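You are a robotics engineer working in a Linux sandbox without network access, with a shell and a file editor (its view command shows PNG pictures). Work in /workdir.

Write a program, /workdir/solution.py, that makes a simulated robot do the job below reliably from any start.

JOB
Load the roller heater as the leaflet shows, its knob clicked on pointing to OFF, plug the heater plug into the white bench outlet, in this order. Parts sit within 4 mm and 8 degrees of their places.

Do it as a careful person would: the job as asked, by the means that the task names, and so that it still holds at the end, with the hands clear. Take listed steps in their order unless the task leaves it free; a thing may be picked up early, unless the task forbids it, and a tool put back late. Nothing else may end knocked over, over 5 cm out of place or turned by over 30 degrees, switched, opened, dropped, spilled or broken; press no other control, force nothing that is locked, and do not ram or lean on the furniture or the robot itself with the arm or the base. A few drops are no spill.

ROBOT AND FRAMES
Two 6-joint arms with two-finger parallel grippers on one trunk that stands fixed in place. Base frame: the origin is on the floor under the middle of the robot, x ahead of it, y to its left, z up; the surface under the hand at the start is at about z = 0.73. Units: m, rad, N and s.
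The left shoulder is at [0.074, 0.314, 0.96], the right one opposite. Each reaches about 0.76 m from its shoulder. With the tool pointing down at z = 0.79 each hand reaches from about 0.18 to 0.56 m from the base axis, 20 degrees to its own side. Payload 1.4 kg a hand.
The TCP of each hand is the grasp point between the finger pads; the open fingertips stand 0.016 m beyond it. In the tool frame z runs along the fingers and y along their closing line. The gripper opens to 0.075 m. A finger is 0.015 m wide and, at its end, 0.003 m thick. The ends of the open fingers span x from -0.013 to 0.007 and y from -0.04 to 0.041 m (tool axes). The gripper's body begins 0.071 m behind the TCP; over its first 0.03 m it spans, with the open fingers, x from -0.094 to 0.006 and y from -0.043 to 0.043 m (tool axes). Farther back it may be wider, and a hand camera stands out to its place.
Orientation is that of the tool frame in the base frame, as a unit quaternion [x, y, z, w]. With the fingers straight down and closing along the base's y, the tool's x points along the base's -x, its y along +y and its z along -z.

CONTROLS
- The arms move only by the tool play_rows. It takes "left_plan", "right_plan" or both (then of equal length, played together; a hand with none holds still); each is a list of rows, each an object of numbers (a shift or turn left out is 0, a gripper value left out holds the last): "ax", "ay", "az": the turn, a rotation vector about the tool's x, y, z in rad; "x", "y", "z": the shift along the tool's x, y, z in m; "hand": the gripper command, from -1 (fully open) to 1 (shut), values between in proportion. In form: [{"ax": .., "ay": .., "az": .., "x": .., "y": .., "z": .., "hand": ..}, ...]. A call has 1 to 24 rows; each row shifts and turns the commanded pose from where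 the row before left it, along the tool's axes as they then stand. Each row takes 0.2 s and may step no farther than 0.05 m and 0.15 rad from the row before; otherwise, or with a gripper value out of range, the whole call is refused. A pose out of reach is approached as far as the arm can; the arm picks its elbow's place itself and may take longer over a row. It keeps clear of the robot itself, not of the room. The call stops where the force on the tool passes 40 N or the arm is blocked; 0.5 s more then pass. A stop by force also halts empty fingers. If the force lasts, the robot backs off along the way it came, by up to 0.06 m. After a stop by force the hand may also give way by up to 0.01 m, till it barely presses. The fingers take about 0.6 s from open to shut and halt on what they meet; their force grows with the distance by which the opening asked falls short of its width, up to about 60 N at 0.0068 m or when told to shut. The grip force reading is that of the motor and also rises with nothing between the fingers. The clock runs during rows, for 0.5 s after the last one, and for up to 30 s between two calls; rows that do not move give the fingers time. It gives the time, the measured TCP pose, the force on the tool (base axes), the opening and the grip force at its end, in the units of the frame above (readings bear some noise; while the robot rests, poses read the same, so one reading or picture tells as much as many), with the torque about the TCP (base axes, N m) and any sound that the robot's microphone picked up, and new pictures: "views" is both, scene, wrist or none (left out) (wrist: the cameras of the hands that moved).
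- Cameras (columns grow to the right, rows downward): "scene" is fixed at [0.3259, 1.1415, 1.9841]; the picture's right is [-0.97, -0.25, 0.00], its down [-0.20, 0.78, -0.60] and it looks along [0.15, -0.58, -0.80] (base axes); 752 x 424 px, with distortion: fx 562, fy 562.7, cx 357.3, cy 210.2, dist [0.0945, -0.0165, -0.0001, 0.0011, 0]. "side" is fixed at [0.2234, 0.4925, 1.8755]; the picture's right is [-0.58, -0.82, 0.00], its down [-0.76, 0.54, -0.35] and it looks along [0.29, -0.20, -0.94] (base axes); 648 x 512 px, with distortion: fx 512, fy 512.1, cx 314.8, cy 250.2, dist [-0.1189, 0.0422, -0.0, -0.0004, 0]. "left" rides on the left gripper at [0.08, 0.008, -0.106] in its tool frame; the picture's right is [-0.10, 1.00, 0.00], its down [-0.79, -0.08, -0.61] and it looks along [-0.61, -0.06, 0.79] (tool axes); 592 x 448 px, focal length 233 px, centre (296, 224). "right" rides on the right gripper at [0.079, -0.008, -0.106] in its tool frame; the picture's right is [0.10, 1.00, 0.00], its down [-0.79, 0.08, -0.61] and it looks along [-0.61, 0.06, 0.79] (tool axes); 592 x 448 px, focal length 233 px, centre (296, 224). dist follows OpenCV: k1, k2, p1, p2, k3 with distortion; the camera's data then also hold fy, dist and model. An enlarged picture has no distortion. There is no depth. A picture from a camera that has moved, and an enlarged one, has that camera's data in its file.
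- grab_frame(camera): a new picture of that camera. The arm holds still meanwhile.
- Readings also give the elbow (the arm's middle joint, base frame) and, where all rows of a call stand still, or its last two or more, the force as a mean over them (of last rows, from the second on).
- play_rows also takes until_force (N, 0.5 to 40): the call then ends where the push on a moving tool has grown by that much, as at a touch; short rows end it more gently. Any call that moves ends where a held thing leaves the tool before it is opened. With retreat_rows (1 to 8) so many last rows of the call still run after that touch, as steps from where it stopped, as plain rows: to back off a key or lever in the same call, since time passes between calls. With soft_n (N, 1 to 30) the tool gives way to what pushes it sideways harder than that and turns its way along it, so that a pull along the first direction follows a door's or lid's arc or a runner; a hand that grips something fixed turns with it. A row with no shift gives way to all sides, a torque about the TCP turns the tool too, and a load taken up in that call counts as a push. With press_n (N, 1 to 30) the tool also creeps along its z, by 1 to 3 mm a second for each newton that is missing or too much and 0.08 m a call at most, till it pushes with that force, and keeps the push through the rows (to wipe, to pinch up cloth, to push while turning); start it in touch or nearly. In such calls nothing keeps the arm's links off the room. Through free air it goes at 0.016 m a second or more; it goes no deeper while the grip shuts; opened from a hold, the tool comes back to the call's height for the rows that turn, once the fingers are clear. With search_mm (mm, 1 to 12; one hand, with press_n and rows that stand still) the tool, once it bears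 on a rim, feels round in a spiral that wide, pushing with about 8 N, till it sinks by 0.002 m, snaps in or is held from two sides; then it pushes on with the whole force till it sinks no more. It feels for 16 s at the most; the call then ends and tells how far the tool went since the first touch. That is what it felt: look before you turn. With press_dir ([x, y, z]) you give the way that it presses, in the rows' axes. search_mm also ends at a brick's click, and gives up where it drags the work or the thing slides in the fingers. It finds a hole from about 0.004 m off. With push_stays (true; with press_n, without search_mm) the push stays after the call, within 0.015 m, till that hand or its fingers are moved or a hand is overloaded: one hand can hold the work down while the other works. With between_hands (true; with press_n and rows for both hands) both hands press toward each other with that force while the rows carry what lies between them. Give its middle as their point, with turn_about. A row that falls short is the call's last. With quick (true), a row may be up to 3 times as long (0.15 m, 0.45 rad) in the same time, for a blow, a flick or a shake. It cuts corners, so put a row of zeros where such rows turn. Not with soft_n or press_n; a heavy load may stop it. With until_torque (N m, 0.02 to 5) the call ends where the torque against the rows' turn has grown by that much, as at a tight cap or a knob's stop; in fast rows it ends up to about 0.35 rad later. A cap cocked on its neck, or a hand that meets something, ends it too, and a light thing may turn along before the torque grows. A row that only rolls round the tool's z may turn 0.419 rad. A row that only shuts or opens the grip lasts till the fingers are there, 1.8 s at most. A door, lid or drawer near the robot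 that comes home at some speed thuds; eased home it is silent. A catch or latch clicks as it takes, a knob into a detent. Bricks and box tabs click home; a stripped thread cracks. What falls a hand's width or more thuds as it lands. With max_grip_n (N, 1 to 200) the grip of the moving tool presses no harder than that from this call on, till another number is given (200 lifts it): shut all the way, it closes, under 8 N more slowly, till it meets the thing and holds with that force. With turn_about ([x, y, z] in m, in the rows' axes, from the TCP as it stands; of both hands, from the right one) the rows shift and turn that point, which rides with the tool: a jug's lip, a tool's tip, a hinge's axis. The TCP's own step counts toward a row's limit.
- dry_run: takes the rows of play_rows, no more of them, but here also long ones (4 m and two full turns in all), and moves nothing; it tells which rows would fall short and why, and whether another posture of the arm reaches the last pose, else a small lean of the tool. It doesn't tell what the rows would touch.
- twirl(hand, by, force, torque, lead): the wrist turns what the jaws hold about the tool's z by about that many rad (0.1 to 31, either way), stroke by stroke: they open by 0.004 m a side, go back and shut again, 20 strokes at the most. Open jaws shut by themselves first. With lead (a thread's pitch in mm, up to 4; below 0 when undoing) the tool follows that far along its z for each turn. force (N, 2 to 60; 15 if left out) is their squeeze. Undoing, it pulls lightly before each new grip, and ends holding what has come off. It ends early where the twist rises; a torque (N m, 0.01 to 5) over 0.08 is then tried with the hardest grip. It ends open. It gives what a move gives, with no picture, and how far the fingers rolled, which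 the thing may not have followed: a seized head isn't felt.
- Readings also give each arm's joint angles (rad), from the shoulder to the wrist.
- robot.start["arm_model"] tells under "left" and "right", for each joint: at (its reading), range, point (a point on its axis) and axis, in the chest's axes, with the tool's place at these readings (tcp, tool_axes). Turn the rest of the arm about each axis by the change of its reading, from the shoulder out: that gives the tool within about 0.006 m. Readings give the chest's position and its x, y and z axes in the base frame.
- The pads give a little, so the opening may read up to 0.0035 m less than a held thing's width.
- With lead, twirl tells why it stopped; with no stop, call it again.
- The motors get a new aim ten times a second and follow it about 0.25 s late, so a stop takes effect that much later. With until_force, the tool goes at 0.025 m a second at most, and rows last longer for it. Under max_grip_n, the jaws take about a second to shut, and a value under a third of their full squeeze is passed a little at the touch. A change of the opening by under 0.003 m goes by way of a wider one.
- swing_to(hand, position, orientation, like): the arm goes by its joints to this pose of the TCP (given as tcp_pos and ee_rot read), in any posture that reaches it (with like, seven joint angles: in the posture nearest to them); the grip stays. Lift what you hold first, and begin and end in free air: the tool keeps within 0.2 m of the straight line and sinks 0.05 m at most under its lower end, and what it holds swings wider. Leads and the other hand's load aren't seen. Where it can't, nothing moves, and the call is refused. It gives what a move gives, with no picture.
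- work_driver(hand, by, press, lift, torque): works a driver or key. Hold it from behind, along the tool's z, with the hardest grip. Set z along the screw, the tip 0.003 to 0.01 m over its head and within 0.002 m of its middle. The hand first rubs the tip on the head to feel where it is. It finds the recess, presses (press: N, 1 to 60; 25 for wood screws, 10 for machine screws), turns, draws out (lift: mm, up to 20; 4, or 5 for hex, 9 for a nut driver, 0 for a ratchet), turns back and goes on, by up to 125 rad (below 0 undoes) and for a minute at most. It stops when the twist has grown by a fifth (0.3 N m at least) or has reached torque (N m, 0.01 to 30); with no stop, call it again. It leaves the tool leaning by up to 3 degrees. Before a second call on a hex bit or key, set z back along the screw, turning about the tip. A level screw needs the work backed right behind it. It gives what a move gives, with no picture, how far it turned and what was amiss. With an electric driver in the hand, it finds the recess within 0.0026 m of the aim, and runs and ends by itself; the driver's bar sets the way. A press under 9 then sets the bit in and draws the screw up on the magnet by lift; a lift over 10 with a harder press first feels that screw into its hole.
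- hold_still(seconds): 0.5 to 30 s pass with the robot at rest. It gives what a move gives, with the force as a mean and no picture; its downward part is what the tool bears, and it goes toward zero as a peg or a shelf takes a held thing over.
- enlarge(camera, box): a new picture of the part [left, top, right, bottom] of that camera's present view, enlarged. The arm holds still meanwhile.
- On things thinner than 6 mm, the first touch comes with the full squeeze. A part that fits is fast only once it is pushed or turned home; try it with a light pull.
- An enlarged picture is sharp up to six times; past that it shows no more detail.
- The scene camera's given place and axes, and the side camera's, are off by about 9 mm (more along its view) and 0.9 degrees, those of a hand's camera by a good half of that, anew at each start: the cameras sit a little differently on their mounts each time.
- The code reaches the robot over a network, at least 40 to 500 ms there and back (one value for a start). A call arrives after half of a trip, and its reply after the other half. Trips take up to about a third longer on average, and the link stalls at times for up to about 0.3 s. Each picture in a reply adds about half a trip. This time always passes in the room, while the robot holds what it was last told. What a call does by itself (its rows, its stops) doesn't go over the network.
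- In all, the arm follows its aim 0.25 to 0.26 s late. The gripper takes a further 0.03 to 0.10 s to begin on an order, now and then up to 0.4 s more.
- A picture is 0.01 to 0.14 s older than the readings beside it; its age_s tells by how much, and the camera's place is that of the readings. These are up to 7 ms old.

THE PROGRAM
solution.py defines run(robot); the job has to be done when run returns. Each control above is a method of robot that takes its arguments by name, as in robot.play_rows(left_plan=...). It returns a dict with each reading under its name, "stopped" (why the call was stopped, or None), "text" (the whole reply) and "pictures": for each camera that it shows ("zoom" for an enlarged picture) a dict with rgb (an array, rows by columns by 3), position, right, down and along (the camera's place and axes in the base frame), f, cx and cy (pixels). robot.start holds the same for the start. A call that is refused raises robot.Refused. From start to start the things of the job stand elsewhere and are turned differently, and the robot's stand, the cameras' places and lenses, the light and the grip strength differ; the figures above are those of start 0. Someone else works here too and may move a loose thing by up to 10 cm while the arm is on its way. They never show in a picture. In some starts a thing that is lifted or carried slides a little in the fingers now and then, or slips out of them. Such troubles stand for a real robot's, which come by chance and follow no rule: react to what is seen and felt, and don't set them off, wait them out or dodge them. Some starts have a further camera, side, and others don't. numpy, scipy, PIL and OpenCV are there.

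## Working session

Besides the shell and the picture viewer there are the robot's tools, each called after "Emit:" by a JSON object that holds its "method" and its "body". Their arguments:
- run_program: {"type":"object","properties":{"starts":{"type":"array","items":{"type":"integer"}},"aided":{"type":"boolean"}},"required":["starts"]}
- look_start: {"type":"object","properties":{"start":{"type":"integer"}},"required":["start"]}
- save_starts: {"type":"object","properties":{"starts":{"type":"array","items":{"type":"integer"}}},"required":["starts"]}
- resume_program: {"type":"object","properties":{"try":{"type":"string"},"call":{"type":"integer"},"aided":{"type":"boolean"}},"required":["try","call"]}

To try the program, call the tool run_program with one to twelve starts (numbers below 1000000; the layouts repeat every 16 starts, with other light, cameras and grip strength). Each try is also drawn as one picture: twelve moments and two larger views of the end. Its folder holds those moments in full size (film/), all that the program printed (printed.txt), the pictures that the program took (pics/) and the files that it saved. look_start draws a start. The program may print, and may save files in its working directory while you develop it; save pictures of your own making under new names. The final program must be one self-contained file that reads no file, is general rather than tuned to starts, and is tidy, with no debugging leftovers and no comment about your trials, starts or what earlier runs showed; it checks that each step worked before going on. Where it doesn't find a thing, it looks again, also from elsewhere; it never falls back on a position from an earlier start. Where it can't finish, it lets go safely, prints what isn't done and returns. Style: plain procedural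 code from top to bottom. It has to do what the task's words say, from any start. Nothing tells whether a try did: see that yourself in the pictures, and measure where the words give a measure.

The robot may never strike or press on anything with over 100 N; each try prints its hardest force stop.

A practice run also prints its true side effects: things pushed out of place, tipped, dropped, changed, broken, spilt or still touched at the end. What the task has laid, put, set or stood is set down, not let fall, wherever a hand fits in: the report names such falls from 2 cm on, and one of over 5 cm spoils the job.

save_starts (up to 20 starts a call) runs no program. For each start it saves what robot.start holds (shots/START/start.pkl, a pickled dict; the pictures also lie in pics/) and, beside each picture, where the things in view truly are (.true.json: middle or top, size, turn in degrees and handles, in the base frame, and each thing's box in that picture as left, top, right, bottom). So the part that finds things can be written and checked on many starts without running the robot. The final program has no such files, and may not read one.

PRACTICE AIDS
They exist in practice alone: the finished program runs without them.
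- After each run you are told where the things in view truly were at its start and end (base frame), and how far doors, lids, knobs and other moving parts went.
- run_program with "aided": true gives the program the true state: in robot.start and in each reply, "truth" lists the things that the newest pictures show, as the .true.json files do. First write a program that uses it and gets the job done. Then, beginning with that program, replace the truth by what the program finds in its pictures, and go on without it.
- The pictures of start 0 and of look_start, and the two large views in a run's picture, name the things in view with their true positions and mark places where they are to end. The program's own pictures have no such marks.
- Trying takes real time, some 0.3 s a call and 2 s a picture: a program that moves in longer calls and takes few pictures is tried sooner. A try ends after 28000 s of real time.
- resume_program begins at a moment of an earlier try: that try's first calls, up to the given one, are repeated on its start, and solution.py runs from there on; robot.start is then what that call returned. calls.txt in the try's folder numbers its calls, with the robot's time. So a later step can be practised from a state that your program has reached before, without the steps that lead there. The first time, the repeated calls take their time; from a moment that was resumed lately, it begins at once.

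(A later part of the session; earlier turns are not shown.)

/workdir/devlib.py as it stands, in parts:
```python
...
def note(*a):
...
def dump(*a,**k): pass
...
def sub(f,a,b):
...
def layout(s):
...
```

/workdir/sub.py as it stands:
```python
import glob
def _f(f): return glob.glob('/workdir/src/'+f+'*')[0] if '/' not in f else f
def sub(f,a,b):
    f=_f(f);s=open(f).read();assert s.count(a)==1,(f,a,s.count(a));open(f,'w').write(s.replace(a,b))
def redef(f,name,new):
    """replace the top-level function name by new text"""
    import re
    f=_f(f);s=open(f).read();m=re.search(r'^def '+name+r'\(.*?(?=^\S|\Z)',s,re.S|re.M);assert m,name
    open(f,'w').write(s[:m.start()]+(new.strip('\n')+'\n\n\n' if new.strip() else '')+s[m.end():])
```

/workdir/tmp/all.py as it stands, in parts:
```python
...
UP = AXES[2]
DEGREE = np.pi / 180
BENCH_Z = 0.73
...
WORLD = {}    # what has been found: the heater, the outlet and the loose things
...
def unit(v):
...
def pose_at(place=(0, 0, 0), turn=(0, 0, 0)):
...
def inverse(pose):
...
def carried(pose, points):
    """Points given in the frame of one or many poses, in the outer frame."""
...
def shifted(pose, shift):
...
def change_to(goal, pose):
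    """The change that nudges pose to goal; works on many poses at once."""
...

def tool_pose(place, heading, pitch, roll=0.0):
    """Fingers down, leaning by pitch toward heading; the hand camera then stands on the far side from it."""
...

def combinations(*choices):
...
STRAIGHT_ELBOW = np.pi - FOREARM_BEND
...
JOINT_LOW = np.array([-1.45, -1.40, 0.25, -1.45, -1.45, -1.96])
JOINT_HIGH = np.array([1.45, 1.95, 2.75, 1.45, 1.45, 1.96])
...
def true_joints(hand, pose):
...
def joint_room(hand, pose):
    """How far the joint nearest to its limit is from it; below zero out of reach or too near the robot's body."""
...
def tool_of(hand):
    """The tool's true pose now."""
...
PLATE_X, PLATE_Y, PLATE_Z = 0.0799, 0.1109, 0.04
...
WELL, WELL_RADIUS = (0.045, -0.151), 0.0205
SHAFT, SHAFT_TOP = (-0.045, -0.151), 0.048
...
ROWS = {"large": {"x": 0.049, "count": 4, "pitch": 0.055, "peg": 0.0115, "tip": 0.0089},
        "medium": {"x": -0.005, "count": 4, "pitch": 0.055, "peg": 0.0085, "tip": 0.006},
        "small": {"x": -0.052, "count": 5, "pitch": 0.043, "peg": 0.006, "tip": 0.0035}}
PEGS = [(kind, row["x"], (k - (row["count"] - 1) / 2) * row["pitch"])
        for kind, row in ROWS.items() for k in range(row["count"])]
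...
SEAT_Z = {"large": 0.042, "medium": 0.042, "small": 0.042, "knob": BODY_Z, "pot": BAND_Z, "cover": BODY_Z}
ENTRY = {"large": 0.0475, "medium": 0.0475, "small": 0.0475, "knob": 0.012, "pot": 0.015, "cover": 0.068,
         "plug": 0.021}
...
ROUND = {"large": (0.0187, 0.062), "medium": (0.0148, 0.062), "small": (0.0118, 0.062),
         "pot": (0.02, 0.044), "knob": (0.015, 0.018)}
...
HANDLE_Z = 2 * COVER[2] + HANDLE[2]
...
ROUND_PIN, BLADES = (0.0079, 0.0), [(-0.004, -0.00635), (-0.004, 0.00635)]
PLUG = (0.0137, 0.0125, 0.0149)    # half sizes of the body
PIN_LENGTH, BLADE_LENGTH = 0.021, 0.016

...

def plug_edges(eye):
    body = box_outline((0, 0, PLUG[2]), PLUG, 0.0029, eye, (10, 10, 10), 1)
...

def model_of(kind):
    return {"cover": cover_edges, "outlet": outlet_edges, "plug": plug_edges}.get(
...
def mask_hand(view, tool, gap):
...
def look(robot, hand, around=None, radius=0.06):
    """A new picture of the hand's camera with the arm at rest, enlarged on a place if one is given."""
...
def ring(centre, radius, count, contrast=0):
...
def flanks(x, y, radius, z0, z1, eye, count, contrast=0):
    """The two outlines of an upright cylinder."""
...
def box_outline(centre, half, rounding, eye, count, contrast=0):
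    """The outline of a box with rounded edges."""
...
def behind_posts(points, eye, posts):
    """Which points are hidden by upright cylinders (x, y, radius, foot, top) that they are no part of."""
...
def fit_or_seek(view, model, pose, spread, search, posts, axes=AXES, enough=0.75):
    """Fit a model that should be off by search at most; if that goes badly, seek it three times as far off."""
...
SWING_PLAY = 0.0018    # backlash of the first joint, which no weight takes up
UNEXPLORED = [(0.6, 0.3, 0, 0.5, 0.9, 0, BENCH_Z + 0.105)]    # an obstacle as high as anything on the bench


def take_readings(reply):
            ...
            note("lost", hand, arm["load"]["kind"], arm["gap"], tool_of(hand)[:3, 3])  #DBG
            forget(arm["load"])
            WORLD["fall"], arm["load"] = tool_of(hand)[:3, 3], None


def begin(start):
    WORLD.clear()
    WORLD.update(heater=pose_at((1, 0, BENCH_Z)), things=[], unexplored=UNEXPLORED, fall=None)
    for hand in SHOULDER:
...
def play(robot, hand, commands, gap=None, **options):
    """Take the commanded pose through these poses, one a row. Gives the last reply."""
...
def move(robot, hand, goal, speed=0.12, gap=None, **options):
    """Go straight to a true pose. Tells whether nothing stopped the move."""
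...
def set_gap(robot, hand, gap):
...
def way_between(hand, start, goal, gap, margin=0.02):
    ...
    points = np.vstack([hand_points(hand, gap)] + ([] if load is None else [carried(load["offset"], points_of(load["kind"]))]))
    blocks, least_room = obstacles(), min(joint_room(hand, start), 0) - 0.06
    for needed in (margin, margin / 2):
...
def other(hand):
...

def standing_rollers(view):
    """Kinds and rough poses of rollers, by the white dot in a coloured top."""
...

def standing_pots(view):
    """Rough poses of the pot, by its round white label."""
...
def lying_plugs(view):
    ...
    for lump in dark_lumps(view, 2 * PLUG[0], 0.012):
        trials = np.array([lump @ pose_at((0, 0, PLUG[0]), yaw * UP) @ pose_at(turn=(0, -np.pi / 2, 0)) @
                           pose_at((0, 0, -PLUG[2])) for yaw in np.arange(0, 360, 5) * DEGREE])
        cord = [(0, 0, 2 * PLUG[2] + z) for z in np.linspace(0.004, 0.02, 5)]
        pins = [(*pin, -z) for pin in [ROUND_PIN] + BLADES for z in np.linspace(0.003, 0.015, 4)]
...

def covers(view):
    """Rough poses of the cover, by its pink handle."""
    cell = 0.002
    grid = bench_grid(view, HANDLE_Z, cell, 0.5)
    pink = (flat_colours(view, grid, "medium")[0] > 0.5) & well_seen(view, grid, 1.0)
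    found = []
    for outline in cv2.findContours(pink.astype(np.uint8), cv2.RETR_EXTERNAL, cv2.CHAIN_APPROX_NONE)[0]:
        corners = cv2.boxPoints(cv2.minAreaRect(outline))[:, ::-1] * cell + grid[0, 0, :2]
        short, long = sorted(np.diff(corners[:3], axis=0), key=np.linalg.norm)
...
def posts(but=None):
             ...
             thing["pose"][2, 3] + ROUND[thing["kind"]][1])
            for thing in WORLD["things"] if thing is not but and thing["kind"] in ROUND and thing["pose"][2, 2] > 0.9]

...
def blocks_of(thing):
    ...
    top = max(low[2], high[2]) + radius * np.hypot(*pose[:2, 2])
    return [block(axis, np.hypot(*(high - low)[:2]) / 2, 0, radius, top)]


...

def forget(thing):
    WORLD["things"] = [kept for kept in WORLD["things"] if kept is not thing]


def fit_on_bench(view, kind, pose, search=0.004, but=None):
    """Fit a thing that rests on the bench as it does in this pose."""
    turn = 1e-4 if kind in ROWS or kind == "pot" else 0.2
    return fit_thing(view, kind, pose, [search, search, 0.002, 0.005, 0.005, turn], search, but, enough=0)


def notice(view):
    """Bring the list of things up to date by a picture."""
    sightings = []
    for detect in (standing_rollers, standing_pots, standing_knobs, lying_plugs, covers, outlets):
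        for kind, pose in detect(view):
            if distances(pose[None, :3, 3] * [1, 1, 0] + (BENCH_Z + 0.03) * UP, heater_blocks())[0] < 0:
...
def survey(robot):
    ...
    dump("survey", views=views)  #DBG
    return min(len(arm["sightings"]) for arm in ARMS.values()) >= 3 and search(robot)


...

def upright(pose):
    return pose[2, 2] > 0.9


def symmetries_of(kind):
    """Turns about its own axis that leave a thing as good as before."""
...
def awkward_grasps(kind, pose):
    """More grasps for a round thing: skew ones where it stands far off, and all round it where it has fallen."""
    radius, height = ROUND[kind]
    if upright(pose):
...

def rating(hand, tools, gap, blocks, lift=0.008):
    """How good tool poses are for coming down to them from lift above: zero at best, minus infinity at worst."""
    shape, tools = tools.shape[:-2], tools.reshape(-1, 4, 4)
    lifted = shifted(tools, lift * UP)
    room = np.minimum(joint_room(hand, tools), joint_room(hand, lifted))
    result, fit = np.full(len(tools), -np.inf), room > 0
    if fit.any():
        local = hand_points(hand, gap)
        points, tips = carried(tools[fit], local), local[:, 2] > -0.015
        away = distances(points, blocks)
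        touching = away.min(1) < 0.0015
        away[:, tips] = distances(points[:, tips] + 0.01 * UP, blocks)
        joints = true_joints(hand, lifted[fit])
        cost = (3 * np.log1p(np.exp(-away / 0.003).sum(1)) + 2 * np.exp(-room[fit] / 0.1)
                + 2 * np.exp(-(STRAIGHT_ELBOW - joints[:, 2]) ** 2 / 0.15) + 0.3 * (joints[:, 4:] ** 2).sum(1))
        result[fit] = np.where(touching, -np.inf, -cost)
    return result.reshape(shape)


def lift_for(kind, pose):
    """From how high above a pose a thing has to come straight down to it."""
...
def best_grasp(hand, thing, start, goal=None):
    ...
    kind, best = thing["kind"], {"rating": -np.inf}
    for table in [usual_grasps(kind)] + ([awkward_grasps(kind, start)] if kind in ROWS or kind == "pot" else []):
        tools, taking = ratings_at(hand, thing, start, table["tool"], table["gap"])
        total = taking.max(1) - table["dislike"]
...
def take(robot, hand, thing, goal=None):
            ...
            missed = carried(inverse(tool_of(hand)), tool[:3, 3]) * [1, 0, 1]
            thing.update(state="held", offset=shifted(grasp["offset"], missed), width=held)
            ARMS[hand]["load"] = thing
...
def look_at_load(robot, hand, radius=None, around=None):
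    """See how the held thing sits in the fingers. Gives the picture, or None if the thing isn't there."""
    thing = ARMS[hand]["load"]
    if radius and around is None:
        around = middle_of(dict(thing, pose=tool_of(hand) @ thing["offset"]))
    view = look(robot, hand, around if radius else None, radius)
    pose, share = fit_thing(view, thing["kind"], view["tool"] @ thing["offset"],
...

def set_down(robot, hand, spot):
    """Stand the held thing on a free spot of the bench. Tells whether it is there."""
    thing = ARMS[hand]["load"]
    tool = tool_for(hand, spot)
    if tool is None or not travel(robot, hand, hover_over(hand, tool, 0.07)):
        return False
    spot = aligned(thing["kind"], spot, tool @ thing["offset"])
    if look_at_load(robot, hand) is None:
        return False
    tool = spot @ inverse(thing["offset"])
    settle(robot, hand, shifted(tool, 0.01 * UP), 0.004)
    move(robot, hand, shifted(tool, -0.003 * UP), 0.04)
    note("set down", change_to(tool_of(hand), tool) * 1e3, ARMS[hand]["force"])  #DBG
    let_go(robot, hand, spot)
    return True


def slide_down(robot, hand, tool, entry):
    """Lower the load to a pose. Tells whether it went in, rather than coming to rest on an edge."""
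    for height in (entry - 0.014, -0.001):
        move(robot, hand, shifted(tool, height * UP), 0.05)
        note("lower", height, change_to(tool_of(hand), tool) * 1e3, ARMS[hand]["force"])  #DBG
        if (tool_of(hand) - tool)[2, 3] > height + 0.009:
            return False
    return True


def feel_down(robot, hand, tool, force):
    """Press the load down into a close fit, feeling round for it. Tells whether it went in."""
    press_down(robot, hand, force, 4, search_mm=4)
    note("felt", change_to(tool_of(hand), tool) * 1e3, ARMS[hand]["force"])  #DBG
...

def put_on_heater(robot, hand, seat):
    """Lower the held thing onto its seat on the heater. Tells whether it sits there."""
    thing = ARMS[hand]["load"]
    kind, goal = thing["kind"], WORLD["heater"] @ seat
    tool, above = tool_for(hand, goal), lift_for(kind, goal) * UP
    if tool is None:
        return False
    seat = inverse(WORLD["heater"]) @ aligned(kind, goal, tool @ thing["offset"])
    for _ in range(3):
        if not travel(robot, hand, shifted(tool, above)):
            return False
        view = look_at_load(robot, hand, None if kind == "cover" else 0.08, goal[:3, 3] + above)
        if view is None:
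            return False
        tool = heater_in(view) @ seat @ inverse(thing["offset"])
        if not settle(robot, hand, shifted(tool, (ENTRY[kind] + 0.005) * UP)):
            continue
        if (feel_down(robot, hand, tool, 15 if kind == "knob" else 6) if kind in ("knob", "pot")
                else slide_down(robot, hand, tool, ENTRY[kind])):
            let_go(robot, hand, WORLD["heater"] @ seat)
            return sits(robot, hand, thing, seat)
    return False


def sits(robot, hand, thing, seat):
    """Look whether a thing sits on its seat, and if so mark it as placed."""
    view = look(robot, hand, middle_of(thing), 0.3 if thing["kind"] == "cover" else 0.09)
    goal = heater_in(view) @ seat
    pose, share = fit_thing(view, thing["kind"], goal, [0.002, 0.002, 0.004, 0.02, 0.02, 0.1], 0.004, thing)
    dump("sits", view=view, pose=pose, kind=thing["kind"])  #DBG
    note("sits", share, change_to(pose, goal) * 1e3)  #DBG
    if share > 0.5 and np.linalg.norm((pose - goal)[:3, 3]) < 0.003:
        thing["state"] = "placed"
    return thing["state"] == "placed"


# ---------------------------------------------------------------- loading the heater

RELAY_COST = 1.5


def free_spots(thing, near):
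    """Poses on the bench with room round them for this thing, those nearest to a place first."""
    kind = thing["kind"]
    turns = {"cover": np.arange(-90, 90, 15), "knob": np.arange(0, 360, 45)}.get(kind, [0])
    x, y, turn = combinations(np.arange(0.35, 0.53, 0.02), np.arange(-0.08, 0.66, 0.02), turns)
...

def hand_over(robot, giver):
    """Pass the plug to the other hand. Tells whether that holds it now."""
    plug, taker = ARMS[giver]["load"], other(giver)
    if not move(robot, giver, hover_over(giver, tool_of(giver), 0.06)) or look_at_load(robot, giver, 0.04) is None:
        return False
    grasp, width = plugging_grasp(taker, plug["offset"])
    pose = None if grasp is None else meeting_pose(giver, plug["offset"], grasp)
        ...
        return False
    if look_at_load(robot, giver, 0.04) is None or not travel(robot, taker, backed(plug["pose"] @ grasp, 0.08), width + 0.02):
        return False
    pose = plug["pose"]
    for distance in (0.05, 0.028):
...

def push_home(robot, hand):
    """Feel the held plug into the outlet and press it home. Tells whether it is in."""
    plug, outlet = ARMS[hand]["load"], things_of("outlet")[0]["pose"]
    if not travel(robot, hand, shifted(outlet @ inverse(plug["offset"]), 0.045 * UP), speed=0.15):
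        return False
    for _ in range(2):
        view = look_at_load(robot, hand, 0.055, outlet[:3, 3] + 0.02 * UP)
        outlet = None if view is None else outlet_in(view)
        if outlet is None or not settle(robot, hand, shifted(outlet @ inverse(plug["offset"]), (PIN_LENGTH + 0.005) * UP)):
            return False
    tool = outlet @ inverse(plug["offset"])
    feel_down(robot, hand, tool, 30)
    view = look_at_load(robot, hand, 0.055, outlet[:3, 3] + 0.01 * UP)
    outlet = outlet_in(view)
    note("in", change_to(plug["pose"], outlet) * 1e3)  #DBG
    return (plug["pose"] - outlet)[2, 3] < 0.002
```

```bash
cd /workdir; python - <<'E'
from sub import *
sub('25','PLUG = (0.0137, 0.0125, 0.0149)','PLUG = (0.0138, 0.0128, 0.01485)')
redef('25','plug_edges','''
def plug_body_edges(eye):
    return box_outline((0, 0, PLUG[2]), PLUG, 0.0035, eye, (10, 10, 10), 1)


def plug_edges(eye):
    pins = np.vstack([flanks(*ROUND_PIN, 0.00235, 0.002 - PIN_LENGTH, -0.001, eye, 8)] +
                     [box_outline((*blade, -BLADE_LENGTH / 2), (0.0032, 0.0007, BLADE_LENGTH / 2), 0.0002, eye, (2, 0, 4))
                      for blade in BLADES])
    sight = np.linspace(0, 0.04, 20)[:, None, None] * unit(eye - pins[:, :3]) + pins[:, :3]
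    return np.vstack([plug_body_edges(eye), pins[~(np.abs(sight - (0, 0, PLUG[2])) < PLUG).all(2).any(0)]])
''')
sub('25','PIN_LENGTH, BLADE_LENGTH = 0.021, 0.016','PIN_LENGTH, BLADE_LENGTH = 0.021, 0.0162')
sub('25','''def model_of(kind):''','''def resting_poses(kind):
    """The ways in which a thing can rest on the bench, with its middle over the origin; the usual way first."""
    on_its_side = pose_at(turn=(0, -np.pi / 2, 0))
    if kind == "plug":
        return [shifted(on_its_side @ pose_at((0, 0, -PLUG[2]), k * np.pi / 2 * UP), PLUG[k % 2] * UP) for k in range(4)]
    if kind == "cover":
        return [pose_at()]
    return [pose_at(), shifted(on_its_side, (ROUND[kind][1] / 2, 0, ROUND[kind][0]))]


def model_of(kind):''')
# moving
sub('35','''UNEXPLORED = [(0.6, 0.3, 0, 0.5, 0.9, 0, BENCH_Z + 0.105)]    # an obstacle as high as anything on the bench
''','''UNEXPLORED = [(0.6, 0.3, 0, 0.5, 0.9, 0, BENCH_Z + 0.105)]    # an obstacle as high as anything on the bench
ANY_ROLLER = [(0.6, 0.3, 0, 0.5, 0.9, 0, BENCH_Z + 0.055)]    # a roller may have been moved to anywhere
''')
sub('35','blocks, least_room = obstacles(), min','blocks, least_room = obstacles() + ANY_ROLLER, min')
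sub('35','''            forget(arm["load"])
            WORLD["fall"], arm["load"] = tool_of(hand)[:3, 3], None
''','''            note_fall(hand)
''')
sub('35','unexplored=UNEXPLORED, fall=None)','unexplored=UNEXPLORED, lost=None)')
redef('44','forget','''
def forget(thing):
    WORLD["things"] = [kept for kept in WORLD["things"] if kept is not thing]
    WORLD["lost"] = middle_of(thing)


def note_fall(hand):
    """The hand's load has slipped out: it has to be found again, and so has all that it may have knocked."""
    place = tool_of(hand)[:3, 3]
    for thing in WORLD["things"]:
        near = np.linalg.norm((middle_of(thing) - place)[:2]) < 0.15
        if thing is ARMS[hand]["load"] or near and thing["state"] == "loose" and thing["kind"] in ROUND:
            forget(thing)
    WORLD["lost"], ARMS[hand]["load"] = place, None
''')
sub('44','''    return [block(axis, np.hypot(*(high - low)[:2]) / 2, 0, radius, top)]
''','''    cord = [block(axis, 0.03, 0, 0.006, BENCH_Z + 0.016, (0.06, 0))] if kind == "plug" and not upright(pose) else []
    return [block(axis, np.hypot(*(high - low)[:2]) / 2, 0, radius, top)] + cord
''')
sub('55','''def upright(pose):
    return pose[2, 2] > 0.9


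''','')
sub('10','def tool_pose(','''def upright(pose):
    return pose[2, 2] > 0.9


def tool_pose(''')
sub('42','thing["kind"] in ROUND and thing["pose"][2, 2] > 0.9]','thing["kind"] in ROUND and upright(thing["pose"])\n            and thing["state"] != "held"]')
sub('44','turn = 1e-4 if kind in ROWS or kind == "pot" else 0.2','turn = 1e-4 if upright(pose) and (kind in ROWS or kind == "pot") else 0.2')
sub('42','def standing_pots(','''def fallen_rollers(view):
    """Rough poses of rollers that lie on the bench, where an end is in sight to tell the top by its white dot."""
    cell, eye = 0.002, view["pose"][:3, 3]
    found = []
    for kind in ROWS:
        radius, height = ROUND[kind]
        grid = bench_grid(view, radius, cell)
        mask = (flat_colours(view, grid, kind)[0] > 0.5) & well_seen(view, grid)
        mask[mask] = ~behind_posts(grid[mask], eye, [(x, y, wide + 0.003, foot, top) for x, y, wide, foot, top in posts()])
        for middle, long, short in patches_in(mask, grid):
            if not (height - 0.008 < np.linalg.norm(long) < height + 2.5 * radius and 1.5 * radius < short < 3.3 * radius):
                continue
            long = long * np.sign(long @ (eye[:2] - middle))
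            place = pose_at((*middle, BENCH_Z), np.arctan2(-long[1], -long[0]) * UP)
            pose = fit_on_bench(view, kind, place @ resting_poses(kind)[1], 0.006)[0]
            end = carried(pose, height * UP)
            if unit(eye - end) @ pose[:3, 2] > 0.25:
                dot, rim = (np.median(flat_colours(view, carried(pose, ring(height * UP, size, 12)[:, :3]), "light"))
                            for size in (0.0015, radius - 0.003))
                found.append((kind, pose if dot > rim + 0.35 else pose @ pose_at(height * UP, (np.pi, 0, 0))))
    return found


def standing_pots(''')
redef('42','covers','''
def covers(view):
    """Rough poses of the cover, by its pink handle."""
    grid = bench_grid(view, HANDLE_Z, 0.002, 0.5)
    pink = (flat_colours(view, grid, "medium")[0] > 0.5) & well_seen(view, grid, 1.0)
    return [("cover", pose_at((*middle, BENCH_Z), np.arctan2(-long[0], long[1]) * UP))
            for middle, long, short in patches_in(pink, grid) if 0.06 < np.linalg.norm(long) < 0.125 and 0.01 < short < 0.07]
''')
sub('42','def standing_rollers(','''def patches_in(mask, grid):
    """The rectangles round the patches of a mask on a grid: middle, long side as a vector, and short side."""
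    cell, found = grid[1, 0, 0] - grid[0, 0, 0], []
    for outline in cv2.findContours(mask.astype(np.uint8), cv2.RETR_EXTERNAL, cv2.CHAIN_APPROX_NONE)[0]:
        corners = cv2.boxPoints(cv2.minAreaRect(outline))[:, ::-1] * cell + grid[0, 0, :2]
        short, long = sorted(np.diff(corners[:3], axis=0), key=np.linalg.norm)
        found.append((corners.mean(0), long, np.linalg.norm(short)))
    return found


def standing_rollers(''')
sub('42','''        trials = np.array([lump @ pose_at((0, 0, PLUG[0]), yaw * UP) @ pose_at(turn=(0, -np.pi / 2, 0)) @
                           pose_at((0, 0, -PLUG[2])) for yaw in np.arange(0, 360, 5) * DEGREE])
''','''        trials = np.array([lump @ pose_at(turn=yaw * UP) @ resting_poses("plug")[0] for yaw in np.arange(0, 360, 5) * DEGREE])
''')
sub('44','''def notice(view):
    """Bring the list of things up to date by a picture."""
    sightings = []
    for detect in (standing_rollers, standing_pots, standing_knobs, lying_plugs, covers, outlets):
''','''def notice(view, detectors=(standing_rollers, standing_pots, standing_knobs, lying_plugs, covers, outlets)):
    """Bring the list of things up to date by a picture."""
    sightings = []
    for detect in detectors:
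''')
redef('45','search','''
def search(robot):
    """Look for what is missing: first near where it was lost, then all over the bench from several sides."""
    looks = [(hand, (x, y), swing, slant + more) for swing, more in ((25, 5), (-25, 5), (0, -8))
             for hand in ARMS for x, y, slant in BENCH_LOOKS[hand][::-1]]
    near = WORLD["lost"]
    if near is not None:
        looks = [("left" if near[1] > -0.05 else "right", near[:2], swing, 25) for swing in (0, 40, -40)] + looks
    for hand, place, swing, slant in looks:
        if not missing():
            break
        note("search", missing(), hand, place, swing)  #DBG
        WORLD["unexplored"] = UNEXPLORED
        view = look_from(robot, hand, (*place, BENCH_Z + 0.03), swing, slant, 0.3)
        if view is not None:
            notice(view)
            if missing():
                notice(view, [fallen_rollers])
            dump("search", view=view)  #DBG
    WORLD.update(unexplored=[], lost=None)
    return not missing()
''')
# planning
sub('55','''    """More grasps for a round thing: skew ones where it stands far off, and all round it where it has fallen."""
''','''    """More grasps: skew ones for a thing that stands far off, and all round one that has fallen."""
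    if kind == "plug":
        heading, pitch, roll = combinations((0, 90, 180, 270), np.arange(45, 136, 15), (0, 180))
        return grasp_table((0, 0, PLUG[2]), heading, pitch, roll, 0.01, np.where(heading % 180, 2 * PLUG[0], 2 * PLUG[1]),
                           1 + 0 * pitch)
''')
sub('55','''    for table in [usual_grasps(kind)] + ([awkward_grasps(kind, start)] if kind in ROWS or kind == "pot" else []):
''','''    only_usual = kind in ("cover", "knob") or kind == "plug" and goal is None
    for table in [usual_grasps(kind)] + ([] if only_usual else [awkward_grasps(kind, start)]):
''')
# handling
redef('60','let_go','''
def let_go(robot, hand, pose, slack=LEAVING_SLACK):
    """Open the fingers on the held thing, which then rests at this pose, and lift the hand off it."""
    arm = ARMS[hand]
    if arm["load"] is not None:
        arm["load"].update(pose=pose, state="loose", quality=0.0, missed=0)
        arm["load"] = None
    play(robot, hand, [arm["command"]] * 2, arm["gap"] + slack + 0.002)
    move(robot, hand, hover_over(hand, tool_of(hand)))
''')
sub('60','''    thing = ARMS[hand]["load"]
    if radius and around is None:''','''    thing = ARMS[hand]["load"]
    if thing is None:
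        return None
    if radius and around is None:''')
sub('60','''    thing = ARMS[hand]["load"]
    tools = goal @ symm''','''    thing = ARMS[hand]["load"]
    if thing is None:
        return None
    tools = goal @ symm''')
redef('60','set_down','''
def set_down(robot, hand, spot):
    """Put the held thing on a free spot of the bench. Tells whether it is there."""
    thing = ARMS[hand]["load"]
    for rise in (0.07, None):
        tool = tool_for(hand, spot)
        if tool is None or rise and not (travel(robot, hand, hover_over(hand, tool, rise)) and look_at_load(robot, hand)):
            return False
    spot = tool @ thing["offset"]
    if not (travel(robot, hand, hover_over(hand, tool, 0.07)) and settle(robot, hand, shifted(tool, 0.01 * UP), 0.004)):
        return False
    move(robot, hand, shifted(tool, -0.003 * UP), 0.04)
    note("set down", change_to(tool_of(hand), tool) * 1e3, ARMS[hand]["force"])  #DBG
    let_go(robot, hand, spot)
    return True
''')
redef('60','slide_down','''
def slide_down(robot, hand, tool, entry):
    """Lower the load to a pose. Tells whether it went in, rather than coming to rest on an edge."""
    for height in (entry - 0.014, -0.001):
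        move(robot, hand, shifted(tool, height * UP), 0.05)
        note("lower", height, change_to(tool_of(hand), tool) * 1e3, ARMS[hand]["force"])  #DBG
        short = (tool_of(hand) - tool)[2, 3] - height
        if short > 0.009:
            return False
    if short > 0.003:
        move(robot, hand, shifted(tool, -(short + 0.001) * UP), 0.05)
    return True
''')
redef('60','feel_down','''
def click_in(robot, hand, tool, force):
    """Press the load down into a close fit, feeling round for it. Tells whether it went in and is fast."""
    heard = press_down(robot, hand, force, 4, search_mm=4)["text"]
    note("felt", change_to(tool_of(hand), tool) * 1e3, ARMS[hand]["force"])  #DBG
    if (tool_of(hand) - tool)[2, 3] > 0.005:
        return False
    if "snap" not in heard:
        heard = press_down(robot, hand, force + 10, 12)["text"]
        note("pressed", change_to(tool_of(hand), tool) * 1e3, ARMS[hand]["force"])  #DBG
    before = tool_of(hand)  #DBG
    for rise in (0.004, 0.008, 0.012):  #DBG
        move(robot, hand, shifted(before, rise * UP), 0.03)  #DBG
        note("pull", rise, change_to(tool_of(hand), tool) * 1e3, ARMS[hand]["force"])  #DBG
    move(robot, hand, before, 0.03)  #DBG
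    press_down(robot, hand, force, 12)  #DBG
    note("again", change_to(tool_of(hand), tool) * 1e3, ARMS[hand]["force"])  #DBG
    return True
''')
redef('60','put_on_heater','''
def put_on_heater(robot, hand, seat):
    """Lower the held thing onto its seat on the heater. Tells whether it sits there."""
    thing = ARMS[hand]["load"]
    kind, goal = thing["kind"], WORLD["heater"] @ seat
    above = lift_for(kind, goal) * UP
    for _ in range(4):
        tool = tool_for(hand, goal)
        if tool is None or not travel(robot, hand, shifted(tool, above)):
            return False
        seat = inverse(WORLD["heater"]) @ aligned(kind, goal, tool @ thing["offset"])
        view = look_at_load(robot, hand, None if kind == "cover" else 0.08, goal[:3, 3] + above)
        if view is None:
            return False
        tool = heater_in(view) @ seat @ inverse(thing["offset"])
        if not settle(robot, hand, shifted(tool, (ENTRY[kind] + 0.005) * UP)) or ARMS[hand]["load"] is None:
            continue
        if click_in(robot, hand, tool, 15) if kind == "knob" else slide_down(robot, hand, tool, ENTRY[kind]):
            let_go(robot, hand, WORLD["heater"] @ seat, 0.012 if kind in ("knob", "cover") else LEAVING_SLACK)
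            return sits(robot, hand, thing, seat)
        move(robot, hand, shifted(tool, above))
    return False
''')
redef('60','sits','''
def sits(robot, hand, thing, seat):
    """Look whether a thing sits on its seat, if need be from other sides too, and if so mark it as placed."""
    kind = thing["kind"]
    middle, radius = middle_of(dict(thing, pose=WORLD["heater"] @ seat)), 0.3 if kind == "cover" else 0.09
    for swing in (None, 25, -25):
        view = look(robot, hand, middle, radius) if swing is None else look_from(robot, hand, middle, swing, 40, 0.22, 0, radius)
        if view is None:
            continue
        goal = heater_in(view) @ seat
        pose, share = fit_thing(view, kind, goal, [0.002, 0.002, 0.004, 0.03, 0.03, 0.1], 0.004, thing)
        dump("sits", view=view, pose=pose, kind=kind)  #DBG
        note("sits", share, change_to(pose, goal) * 1e3)  #DBG
        miss = change_to(aligned(kind, pose, goal), goal)
        if share > 0.5 and np.linalg.norm(miss[:3]) < 0.0032 and np.linalg.norm(miss[3:]) < 6 * DEGREE:
            thing["state"] = "placed"
            return True
        if share > 0.5:
            thing["pose"] = pose
    return False
''')
E
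cat > src/70_jobs.py <<'E'
# ---------------------------------------------------------------- loading the heater

RELAY_COST = 1.5


def free_spots(thing, hand, resting):
    """Poses in which a thing rests so on the bench with room round it, those handiest for this hand first."""
    kind = thing["kind"]
    near = (0.42, 0.3) if hand == "left" else (0.42, 0.05)
    turns = (np.arange(-90, 90, 15) if kind == "cover" else [0] if upright(resting) and kind != "knob"
             else np.arange(0, 360, 45))
    x, y, turn = combinations(np.arange(-0.2, -0.03, 0.02), np.arange(-0.42, 0.37, 0.02), turns)
    places = WORLD["heater"] @ tool_pose(np.c_[x, y, 0 * x], turn * DEGREE, np.pi)
    blocks = [(*found[:6], 2.0) for found in obstacles(but=thing)]
    room = clearance(shifted(places @ resting, UP), points_of(kind), blocks)
    order = np.argsort(np.linalg.norm(places[:, :2, 3] - near, axis=1) - 8 * room)
    spots = []
    for place in places[order[room[order] > 0.015]]:
        if len(spots) < 6 * len(turns) and all(np.linalg.norm(place - spot) > 0.05 for spot in spots):
            spots.append(place)
    return [place @ resting for place in spots]


def onward_rating(thing, spot, goal):
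    """How well a thing can be taken on from a spot; one that lies there has to be stood up first."""
    if thing["kind"] == "plug":
        return best_grasp("right", thing, spot)["rating"]
    standing = pose_at((*middle_of(dict(thing, pose=spot))[:2], BENCH_Z))
    return best_grasp("left", thing, spot, goal if upright(spot) else standing)["rating"]


def best_relay(thing, goal):
    """The rating, hand and spot for moving a thing to where it can be taken on to its goal."""
    best, start = (-np.inf, None, None), thing["pose"]
    hands = [hand for hand in ARMS if np.isfinite(best_grasp(hand, thing, start, start)["rating"])]
    for resting in resting_poses(thing["kind"])[:1 if upright(start) else 2]:
        for hand in hands:
            for spot in free_spots(thing, hand, resting):
                score = best_grasp(hand, thing, start, spot)["rating"]
                if score > best[0]:
                    best = max(best, (min(score, onward_rating(thing, spot, goal)), hand, spot), key=lambda option: option[0])
                if best[0] > -2:
                    return best
        if best[0] > -8:
            break
    return best


def relay(robot, thing, goal, direct=-np.inf):
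    """Move a thing to a handier spot, if that beats this rating of the direct way. Tells whether that was tried."""
    score, hand, spot = best_relay(thing, goal)
    note("relay", score, hand, None if spot is None else (spot[:3, 3], spot[:3, 2]))  #DBG
    if score - RELAY_COST <= direct:
        return False
    if take(robot, hand, thing, spot) and not set_down(robot, hand, spot):
        put_away(robot, hand)
    return True


def put_away(robot, hand):
    """Set down whatever the hand holds on a free spot. Tells whether the hand is empty."""
    thing, tries = ARMS[hand]["load"], 3
    for resting in [] if thing is None else resting_poses(thing["kind"]):
        for spot in free_spots(thing, hand, resting):
            if tries and tool_for(hand, spot) is not None:
                tries -= 1
                set_down(robot, hand, spot)
    return ARMS[hand]["load"] is None


def hands_free_and_found(robot, kind):
    """Empty the hands and look again for what has been lost. Tells whether a thing of this kind is at hand."""
    if not all([put_away(robot, hand) for hand in ARMS]):
        return False
    if WORLD["lost"] is not None or not things_of(kind, "loose"):
        search(robot)
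    return bool(things_of(kind, "loose"))


def fetch_from_behind(robot):
    """Bring forward the rollers that would be hard to reach over the loaded heater."""
    loaded = [block(WORLD["heater"], PLATE_X - 0.01, PLATE_Y - 0.008, 0, BENCH_Z + SEAT_Z["large"] + ROUND["large"][1])]
    for thing in [thing for kind in ROWS for thing in things_of(kind, "loose")]:
        if carried(inverse(WORLD["heater"]), thing["pose"][:3, 3])[0] > 0:
            WORLD["unexplored"] = loaded
            score = max(best_grasp(hand, thing, thing["pose"])["rating"] for hand in ARMS)
            WORLD["unexplored"] = []
            note("behind", thing["kind"], thing["pose"][:3, 3], score)  #DBG
            if score < -2 and hands_free_and_found(robot, thing["kind"]):
                relay(robot, thing, WORLD["heater"] @ pose_at((ROWS[thing["kind"]]["x"], 0, SEAT_Z[thing["kind"]])))


def load_part(robot, kind, x, y):
    """Bring a thing of this kind to its seat on the heater. Tells whether that worked."""
    seat = pose_at((x, y, SEAT_Z[kind]))
    goal = WORLD["heater"] @ seat
    for _ in range(9):
        if not hands_free_and_found(robot, kind):
            return False
        loose = sorted(things_of(kind, "loose"), key=lambda thing: np.linalg.norm(middle_of(thing)[:2] - (0.4, 0.3)))
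        loose = [thing for thing in loose if np.linalg.norm((thing["pose"] - goal)[:2, 3]) < 0.02] or loose
        score, thing = -np.inf, loose[0]
        for candidate in loose:
            score, thing = max((score, thing), (best_grasp("left", candidate, candidate["pose"], goal)["rating"], candidate),
                               key=lambda option: option[0])
            if score > -2:
                break
        note("load_part", kind, score)  #DBG
        if score < -2.5 and relay(robot, thing, goal, score):
            continue
        if take(robot, "left", thing, goal) and put_on_heater(robot, "left", seat):
            return True
    return False


E
python - <<'E'
from sub import *
sub('80','''    if not move(robot, giver, hover_over(giver, tool_of(giver), 0.06)) or look_at_load(robot, giver, 0.04) is None:
        return False
''','')
sub('80','''    if look_at_load(robot, giver, 0.04) is None or not travel(robot, taker, backed(plug["pose"] @ grasp, 0.08), width + 0.02):
        return False
''','''    if not (look_at_load(robot, giver, 0.04) and travel(robot, taker, backed(plug["pose"] @ grasp, 0.08), width + 0.02)):
        return False
''')
redef('80','hand_over','''
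def reach_for_plug(robot, taker, plug, grasp):
    """Bring the open fingers round the plug in the other hand, by sight. Tells whether they are there."""
    giver, pose = other(taker), plug["pose"]
    for distance in (0.05, 0.028):
        if not move(robot, taker, backed(pose @ grasp, distance), 0.08):
            return False
        view = look(robot, taker, carried(pose, (0, 0, 0.005)), 0.04)
        mask_hand(view, tool_of(giver), ARMS[giver]["gap"])
        pose, share = fit_thing(view, "plug", pose, [0.004] * 3 + [0.02] * 3, 0.005, plug, enough=0.6)
        dump("over", view=view, pose=pose, kind="plug")  #DBG
        note("over", share, change_to(pose, plug["pose"]) * 1e3)  #DBG
        if share < 0.35 or ARMS[giver]["load"] is None:
            return False
    return settle(robot, taker, pose @ grasp, 0.002, 2, -(pose @ grasp)[:3, 2])


def hand_over(robot, giver):
    """Pass the plug to the other hand."""
    plug, taker = ARMS[giver]["load"], other(giver)
    grasp, width = plugging_grasp(taker, plug["offset"])
    pose = None if grasp is None else meeting_pose(giver, plug["offset"], grasp)
    if pose is None or not (travel(robot, giver, pose @ inverse(plug["offset"]), speed=0.15) and look_at_load(robot, giver, 0.04)
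                            and travel(robot, taker, backed(plug["pose"] @ grasp, 0.08), width + 0.02)):
        return
    leaving = taker
    if reach_for_plug(robot, taker, plug, grasp) and abs(grip(robot, taker, GRIP_FORCE) - width + 0.0005) < 0.003:
        if ARMS[giver]["load"] is plug:
            ARMS[giver]["load"], ARMS[taker]["load"], leaving = None, plug, giver
            plug.update(offset=inverse(grasp), width=ARMS[taker]["gap"])
    note("taken", leaving, ARMS[taker]["gap"] * 1e3, ARMS[giver]["force"], ARMS[taker]["force"])  #DBG
    set_gap(robot, leaving, width + 0.02)
    move(robot, leaving, backed(tool_of(leaving), 0.08))
    park(robot, leaving)
''')
redef('80','push_home','''
def push_home(robot, hand):
    """Feel the held plug into the outlet, press it home and let go of it."""
    plug, outlet = ARMS[hand]["load"], things_of("outlet")[0]["pose"]
    grip(robot, hand, 200)
    if not travel(robot, hand, shifted(outlet @ inverse(plug["offset"]), 0.045 * UP), speed=0.15):
        return
    view = look_at_load(robot, hand, 0.066, outlet[:3, 3] + 0.033 * UP)
    seen = None if view is None else outlet_in(view)
    if seen is None:
        return
    tool = seen @ inverse(plug["offset"])
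    if not (settle(robot, hand, shifted(tool, (PIN_LENGTH + 0.005) * UP)) and click_in(robot, hand, tool, 30)):
        move(robot, hand, shifted(tool, 0.045 * UP))
    elif ARMS[hand]["load"] is plug:
        plug.update(pose=outlet, state="placed")
        ARMS[hand]["load"] = None
        set_gap(robot, hand, plug["width"] + 0.016)
        move(robot, hand, backed(tool_of(hand), 0.07), 0.08)


def plugged_in(robot, hand):
    """Look from low down whether the plug's body sits on the face of the outlet."""
    middle = things_of("outlet")[0]["pose"][:3, 3]
    for swing in (None, 0, -20):
        view = look(robot, hand, middle, 0.07) if swing is None else look_from(robot, hand, middle, swing, 60, 0.2, 0, 0.07)
        outlet = None if view is None else outlet_in(view)
        if outlet is not None:
            pose, share = fit_or_seek(view, plug_body_edges, outlet, [0.0005, 0.0005, 0.005, 0.03, 0.03, 0.03], 0.003, (), enough=0.6)
            dump("plugged", view=view, pose=pose, kind="plug")  #DBG
            note("plugged", share, change_to(pose, outlet) * 1e3)  #DBG
            if share > 0.5 and np.linalg.norm((pose - outlet)[:3, 3]) < 0.003:
                return True
    return False


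def plug_in(robot):
    """Put the plug into the outlet. Tells whether that worked."""
    for _ in range(12):
        if ARMS["left"]["load"] is not None:
            push_home(robot, "left")
        elif ARMS["right"]["load"] is not None:
            hand_over(robot, "right")
        elif things_of("plug", "placed"):
            if plugged_in(robot, "left"):
                return True
            forget(things_of("plug")[0])
        elif not hands_free_and_found(robot, "plug"):
            return False
        else:
            plug = things_of("plug")[0]
            if np.isfinite(best_grasp("right", plug, plug["pose"])["rating"]) or not relay(robot, plug, None):
                take(robot, "right", plug)
        dump("state")  #DBG
    return False
''')
open('/workdir/src/90_run.py','w').write('''# ---------------------------------------------------------------- the job

def work(robot):
    """Do the steps in their order. Gives the names of those that are left undone."""
    parts = PEGS + [("knob", *SHAFT), ("pot", *WELL), ("cover", 0, 0)]
    if not survey(robot):
        return parts
    fetch_from_behind(robot)
    for k, (kind, x, y) in enumerate(parts):
        if not load_part(robot, kind, x, y):
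            return parts[k:]
        dump("state")  #DBG
    return [] if plug_in(robot) else ["plug"]


def run(robot):
    begin(robot.start)
    note("undone", work(robot))  #DBG
    for hand in ARMS:
        put_away(robot, hand)
        park(robot, hand)
''')
sub('45','''    return min(len(arm["sightings"]) for arm in ARMS.values()) >= 3 and search(robot)
''','''    if min(len(arm["sightings"]) for arm in ARMS.values()) < 3:
        return False
    WORLD["lost"] = None
    search(robot)
    dump("world")  #DBG
    return True
''')
E
cat > ex/p2.py <<'E'
def experiment(robot):
    begin(robot.start)
    note("survey", survey(robot), missing())
    fetch_from_behind(robot);dump("state")
    for part in [("knob", *SHAFT), ("pot", *WELL), ("cover", 0, 0)]:
        note("PART",part[0],load_part(robot,*part));dump("state")
    note("PLUG",plug_in(robot))
    for hand in ARMS:
        put_away(robot, hand);park(robot, hand)
E
cat > t20.py <<'E'
from devlib import *
import devlib
for s in (4,14,1,15):
    layout(s);WORLD['lost']=None
    for t in WORLD['things']:
        if t['kind'] in ROWS and t['pose'][0,3]>.68:
            t0=time.time();g=WORLD["heater"] @ pose_at((ROWS[t["kind"]]["x"], 0, .042))
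            r=best_relay(t,g);print(s,t['kind'],r[0],r[1],None if r[2] is None else r[2][:3,3],time.time()-t0)
# lying rollers
layout(0)
for kind in ('large','small'):
  t=things_of(kind)[0];g=WORLD["heater"] @ pose_at((ROWS[t["kind"]]["x"], 0.0275, .042))
  for xy in ((.42,.55),(.55,-.2)):
    for yaw in range(0,360,60):
        t['pose']=pose_at((*xy,BENCH_Z),yaw*DEGREE*UP)@resting_poses(kind)[1];t0=time.time()
        d=best_grasp('left',t,t['pose'],g)['rating'];r=best_relay(t,g)
        print(kind,xy,yaw,round(d,1),round(r[0],1),r[1],None if r[2] is None else (r[2][:3,3],r[2][:3,2]),round(time.time()-t0,1))
E
python t20.py
```

```text
Still running in the background as job /tmp/bash_jobs.1000/11187a3ea669 (pid 5458).
```

```bash
cd /tmp/bash_jobs.1000/11187a3ea669; cat stdout stderr; ls; ps aux | grep t20 | head -3
```

```text
4 medium -inf None None 1.0004174709320068
14 medium -inf None None 0.43707895278930664
1 large -2.5903227793743815 left [0.46  0.089 0.73 ] 7.394449949264526
1 medium -1.9218189433228159 left [0.42 0.32 0.73] 1.6703557968139648
15 medium -2.412838657385022 left [0.486 0.462 0.73 ] 6.830731153488159
large (0.42, 0.55) 0 -inf -1.7 left (array([0.439, 0.468, 0.73 ]), array([0., 0., 1.])) 6.1
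large (0.42, 0.55) 60 -inf -1.6 left (array([0.439, 0.468, 0.73 ]), array([0., 0., 1.])) 6.3
large (0.42, 0.55) 120 -5.5 -3.1 left (array([0.439, 0.468, 0.73 ]), array([0., 0., 1.])) 17.7
large (0.42, 0.55) 180 -inf -1.9 left (array([0.46 , 0.462, 0.749]), array([-0.571,  0.821,  0.   ])) 55.8
large (0.42, 0.55) 240 -inf -1.9 left (array([0.46 , 0.462, 0.749]), array([-0.571,  0.821,  0.   ])) 44.0
large (0.42, 0.55) 300 -2.1 -1.9 left (array([0.418, 0.35 , 0.73 ]), array([0., 0., 1.])) 3.0
large (0.55, -0.2) 0 -inf -2.8 right (array([0.366, 0.176, 0.73 ]), array([0., 0., 1.])) 14.8
large (0.55, -0.2) 60 -inf -3.1 right (array([0.366, 0.176, 0.73 ]), array([0., 0., 1.])) 9.5
large (0.55, -0.2) 120 -inf -3.1 right (array([0.479, 0.014, 0.73 ]), array([0., 0., 1.])) 10.2
large (0.55, -0.2) 180 -inf -3.1 right (array([ 0.341, -0.085,  0.749]), array([-0.571,  0.821,  0.   ])) 110.4
large (0.55, -0.2) 240 -inf -3.1 right (array([ 0.349, -0.042,  0.749]), array([-0.821, -0.571,  0.   ])) 66.9
large (0.55, -0.2) 300 -inf -3.6 left (array([0.439, 0.468, 0.73 ]), array([0., 0., 1.])) 17.2
small (0.42, 0.55) 0 -5.4 -2.3 left (array([0.394, 0.334, 0.73 ]), array([0., 0., 1.])) 6.6
small (0.42, 0.55) 60 -5.3 -2.2 left (array([0.394, 0.334, 0.73 ]), array([0., 0., 1.])) 6.6
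small (0.42, 0.55) 120 -7.8 -3.6 left (array([0.405, 0.393, 0.73 ]), array([0., 0., 1.])) 16.9
small (0.42, 0.55) 180 -inf -2.6 left (array([0.48 , 0.459, 0.742]), array([-0.571,  0.821,  0.   ])) 69.4
small (0.42, 0.55) 240 -inf -2.5 left (array([0.48 , 0.459, 0.742]), array([-0.571,  0.821,  0.   ])) 68.0
small (0.42, 0.55) 300 -3.1 -2.3 left (array([0.425, 0.166, 0.73 ]), array([0., 0., 1.])) 14.4
small (0.55, -0.2) 0 -inf -4.6 right (array([0.4  , 0.191, 0.742]), array([-0.984,  0.177,  0.   ])) 57.3
small (0.55, -0.2) 60 -inf -5.4 right (array([0.339, 0.201, 0.742]), array([ 0.984, -0.177,  0.   ])) 60.4
small (0.55, -0.2) 120 -inf -inf None None 1.4
small (0.55, -0.2) 180 -inf -5.2 right (array([0.4  , 0.191, 0.742]), array([-0.984,  0.177,  0.   ])) 58.2
small (0.55, -0.2) 240 -inf -4.2 right (array([0.4  , 0.191, 0.742]), array([-0.984,  0.177,  0.   ])) 45.6
small (0.55, -0.2) 300 -inf -inf None None 3.2
pid
rc
stderr
stdout
waiter
agent     5593  0.0  0.0   4320  2640 ?        S    23:23   0:00 grep t20
```

```bash
cd /workdir; python - <<'E'
from sub import *
redef('55','rating','''
def rating(hand, tools, gap, blocks, lift=0.008):
    """How good tool poses are for coming down to them from lift above: zero at best, minus infinity at worst."""
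    result = np.full(tools.shape[:-2], -np.inf)
    tools = tools.reshape(-1, 4, 4)
    joints = true_joints(hand, shifted(tools, lift * UP))
    index = np.flatnonzero(((joints > JOINT_LOW - 0.1) & (joints < JOINT_HIGH + 0.1)).all(1) & (tools[:, 2, 2] < -0.15))
    room = np.minimum(joint_room(hand, tools[index]), joint_room(hand, shifted(tools[index], lift * UP)))
    index, room = index[room > 0], room[room > 0]
    if len(index):
        local = hand_points(hand, gap)
        points, tips = carried(tools[index], local), local[:, 2] > -0.015
        away = distances(points, blocks)
        touching = away.min(1) < 0.0015
        away[:, tips] = distances(points[:, tips] + 0.01 * UP, blocks)
        cost = (3 * np.log1p(np.exp(-away / 0.003).sum(1)) + 2 * np.exp(-room / 0.1)
                + 2 * np.exp(-(STRAIGHT_ELBOW - joints[index, 2]) ** 2 / 0.15) + 0.3 * (joints[index, 4:] ** 2).sum(1))
        result.flat[index] = np.where(touching, -np.inf, -cost)
    return result
''')
redef('55','best_grasp','''
def takings(hand, thing, start, table):
    """Those grasps of a table that can take a thing at start, each with its best tool pose and its rating."""
    tools, rated = ratings_at(hand, thing, start, table["tool"], table["gap"])
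    table = dict(table, tool=tools[np.arange(len(tools)), rated.argmax(1)], rating=rated.max(1) - table["dislike"])
    return {name: column[np.isfinite(table["rating"])] for name, column in table.items()}


def best_of(hand, thing, table, goal):
    """The row of these takings that serves best to put the thing at its goal, if it has one."""
    total = table["rating"]
    if not len(total):
        return {"rating": -np.inf}
    if goal is not None:
        total = total + ratings_at(hand, thing, goal, table["hold"], table["width"] + LEAVING_SLACK)[1].max(1)
    return dict({name: column[total.argmax()] for name, column in table.items()}, rating=total.max())


def best_grasp(hand, thing, start, goal=None):
    """The grasp that serves best to take a thing from start to goal. The plug has no goal when it is to be passed on."""
    kind = thing["kind"]
    best = best_of(hand, thing, takings(hand, thing, start, usual_grasps(kind)), goal)
    if best["rating"] > -3 or kind == "plug" and goal is None:
        return best
    return max(best, best_of(hand, thing, takings(hand, thing, start, all_grasps(kind, start)), goal),
               key=lambda grasp: grasp["rating"])
''')
redef('55','awkward_grasps','''
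def all_grasps(kind, pose):
    """The usual grasps and more: skew ones for a thing that stands far off, and all round one that has fallen."""
    tables = [usual_grasps(kind)]
    if kind == "plug":
        heading, pitch, roll = combinations((0, 90, 180, 270), np.arange(45, 136, 15), (0, 180))
        width = np.where(heading % 180, 2 * PLUG[0], 2 * PLUG[1])
        tables.append(grasp_table((0, 0, PLUG[2]), heading, pitch, roll, 0.01, width, 1 + 0 * pitch))
    elif kind in ROWS and upright(pose):
        radius, height = ROUND[kind]
        heading, pitch, roll, down = combinations((0, 5), np.arange(50, 79, 4), (-35, -25, -15, 15, 25, 35), (0.012, 0.018))
        tables.append(grasp_table(np.outer(height - down, UP), heading, pitch, roll, 0.009, 2 * radius, np.abs(roll) / 15))
    elif kind in ROUND and not upright(pose):
        radius, height = ROUND[kind]
        pitch, roll, beyond = combinations(np.r_[36:64:4, 70:141:10], (0, 180), (0.006, 0.011))
        contact = np.outer(height * np.where(pitch < 65, 0.7, 0.5), UP)
        tables.append(grasp_table(contact, 0, pitch, roll, beyond, 2 * radius, 100 * beyond))
        roll, beyond = combinations((-90, 90), (0.006, 0.011))
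        tables.append(grasp_table((0, 0, height / 2), 0, 90, roll, beyond, height, 1 + 100 * beyond))
    return {name: np.concatenate([table[name] for table in tables]) for name in tables[0]}
''')
sub('60','shifted(grasp["offset"], missed)','shifted(inverse(grasp["hold"]), missed)')
redef('70','best_relay','''
def best_relay(thing, goal):
    """The rating, hand and spot for moving a thing to where it can be taken on to its goal."""
    best, start = (-np.inf, None, None), thing["pose"]
    tables = {hand: takings(hand, thing, start, all_grasps(thing["kind"], start)) for hand in ARMS}
    for resting in resting_poses(thing["kind"])[:1 if upright(start) else 2]:
        for hand, table in tables.items():
            for spot in free_spots(thing, hand, resting) if len(table["rating"]) else []:
                score = best_of(hand, thing, table, spot)["rating"]
                if score > best[0] + 0.3:
                    best = max(best, (min(score, onward_rating(thing, spot, goal)), hand, spot), key=lambda option: option[0])
                if best[0] > min(table["rating"].max() - 1, -2):
                    break
        if best[0] > -8:
            break
    return best
''')
sub('70','for hand, table in tables.items():','for hand, table in tables.items() if best[0] < -2 else []:') if False else None
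E
sed -i 's/for xy in ((.42,.55),(.55,-.2))/for xy in ((.42,.55),)/; s/for kind in (.large.,.small.)/for kind in ("small",)/' t20.py; timeout 500 python t20.py
```

```text
4 medium -3.6104655302607567 left [0.409 0.292 0.73 ] 2.1292521953582764
14 medium -6.277409247238588 left [0.485 0.431 0.73 ] 2.728151798248291
1 large -2.715579092913518 left [0.42 0.32 0.73] 2.8452584743499756
1 medium -1.9218189433228159 left [0.42 0.32 0.73] 2.2024996280670166
15 medium -2.8898031677300002 left [0.399 0.315 0.73 ] 2.306816577911377
small (0.42, 0.55) 0 -5.3 -2.1 left (array([0.394, 0.334, 0.73 ]), array([0., 0., 1.])) 1.4
small (0.42, 0.55) 60 -5.2 -2.0 left (array([0.394, 0.334, 0.73 ]), array([0., 0., 1.])) 1.3
small (0.42, 0.55) 120 -7.8 -3.5 left (array([0.405, 0.393, 0.73 ]), array([0., 0., 1.])) 4.7
small (0.42, 0.55) 180 -inf -2.4 left (array([0.48 , 0.459, 0.742]), array([-0.571,  0.821,  0.   ])) 32.7
small (0.42, 0.55) 240 -inf -2.3 left (array([0.48 , 0.459, 0.742]), array([-0.571,  0.821,  0.   ])) 42.1
small (0.42, 0.55) 300 -3.1 -2.4 left (array([0.394, 0.334, 0.73 ]), array([0., 0., 1.])) 4.0
```

```bash
cd /workdir; python build.py ex/p2.py
```

```text
(no output)
```

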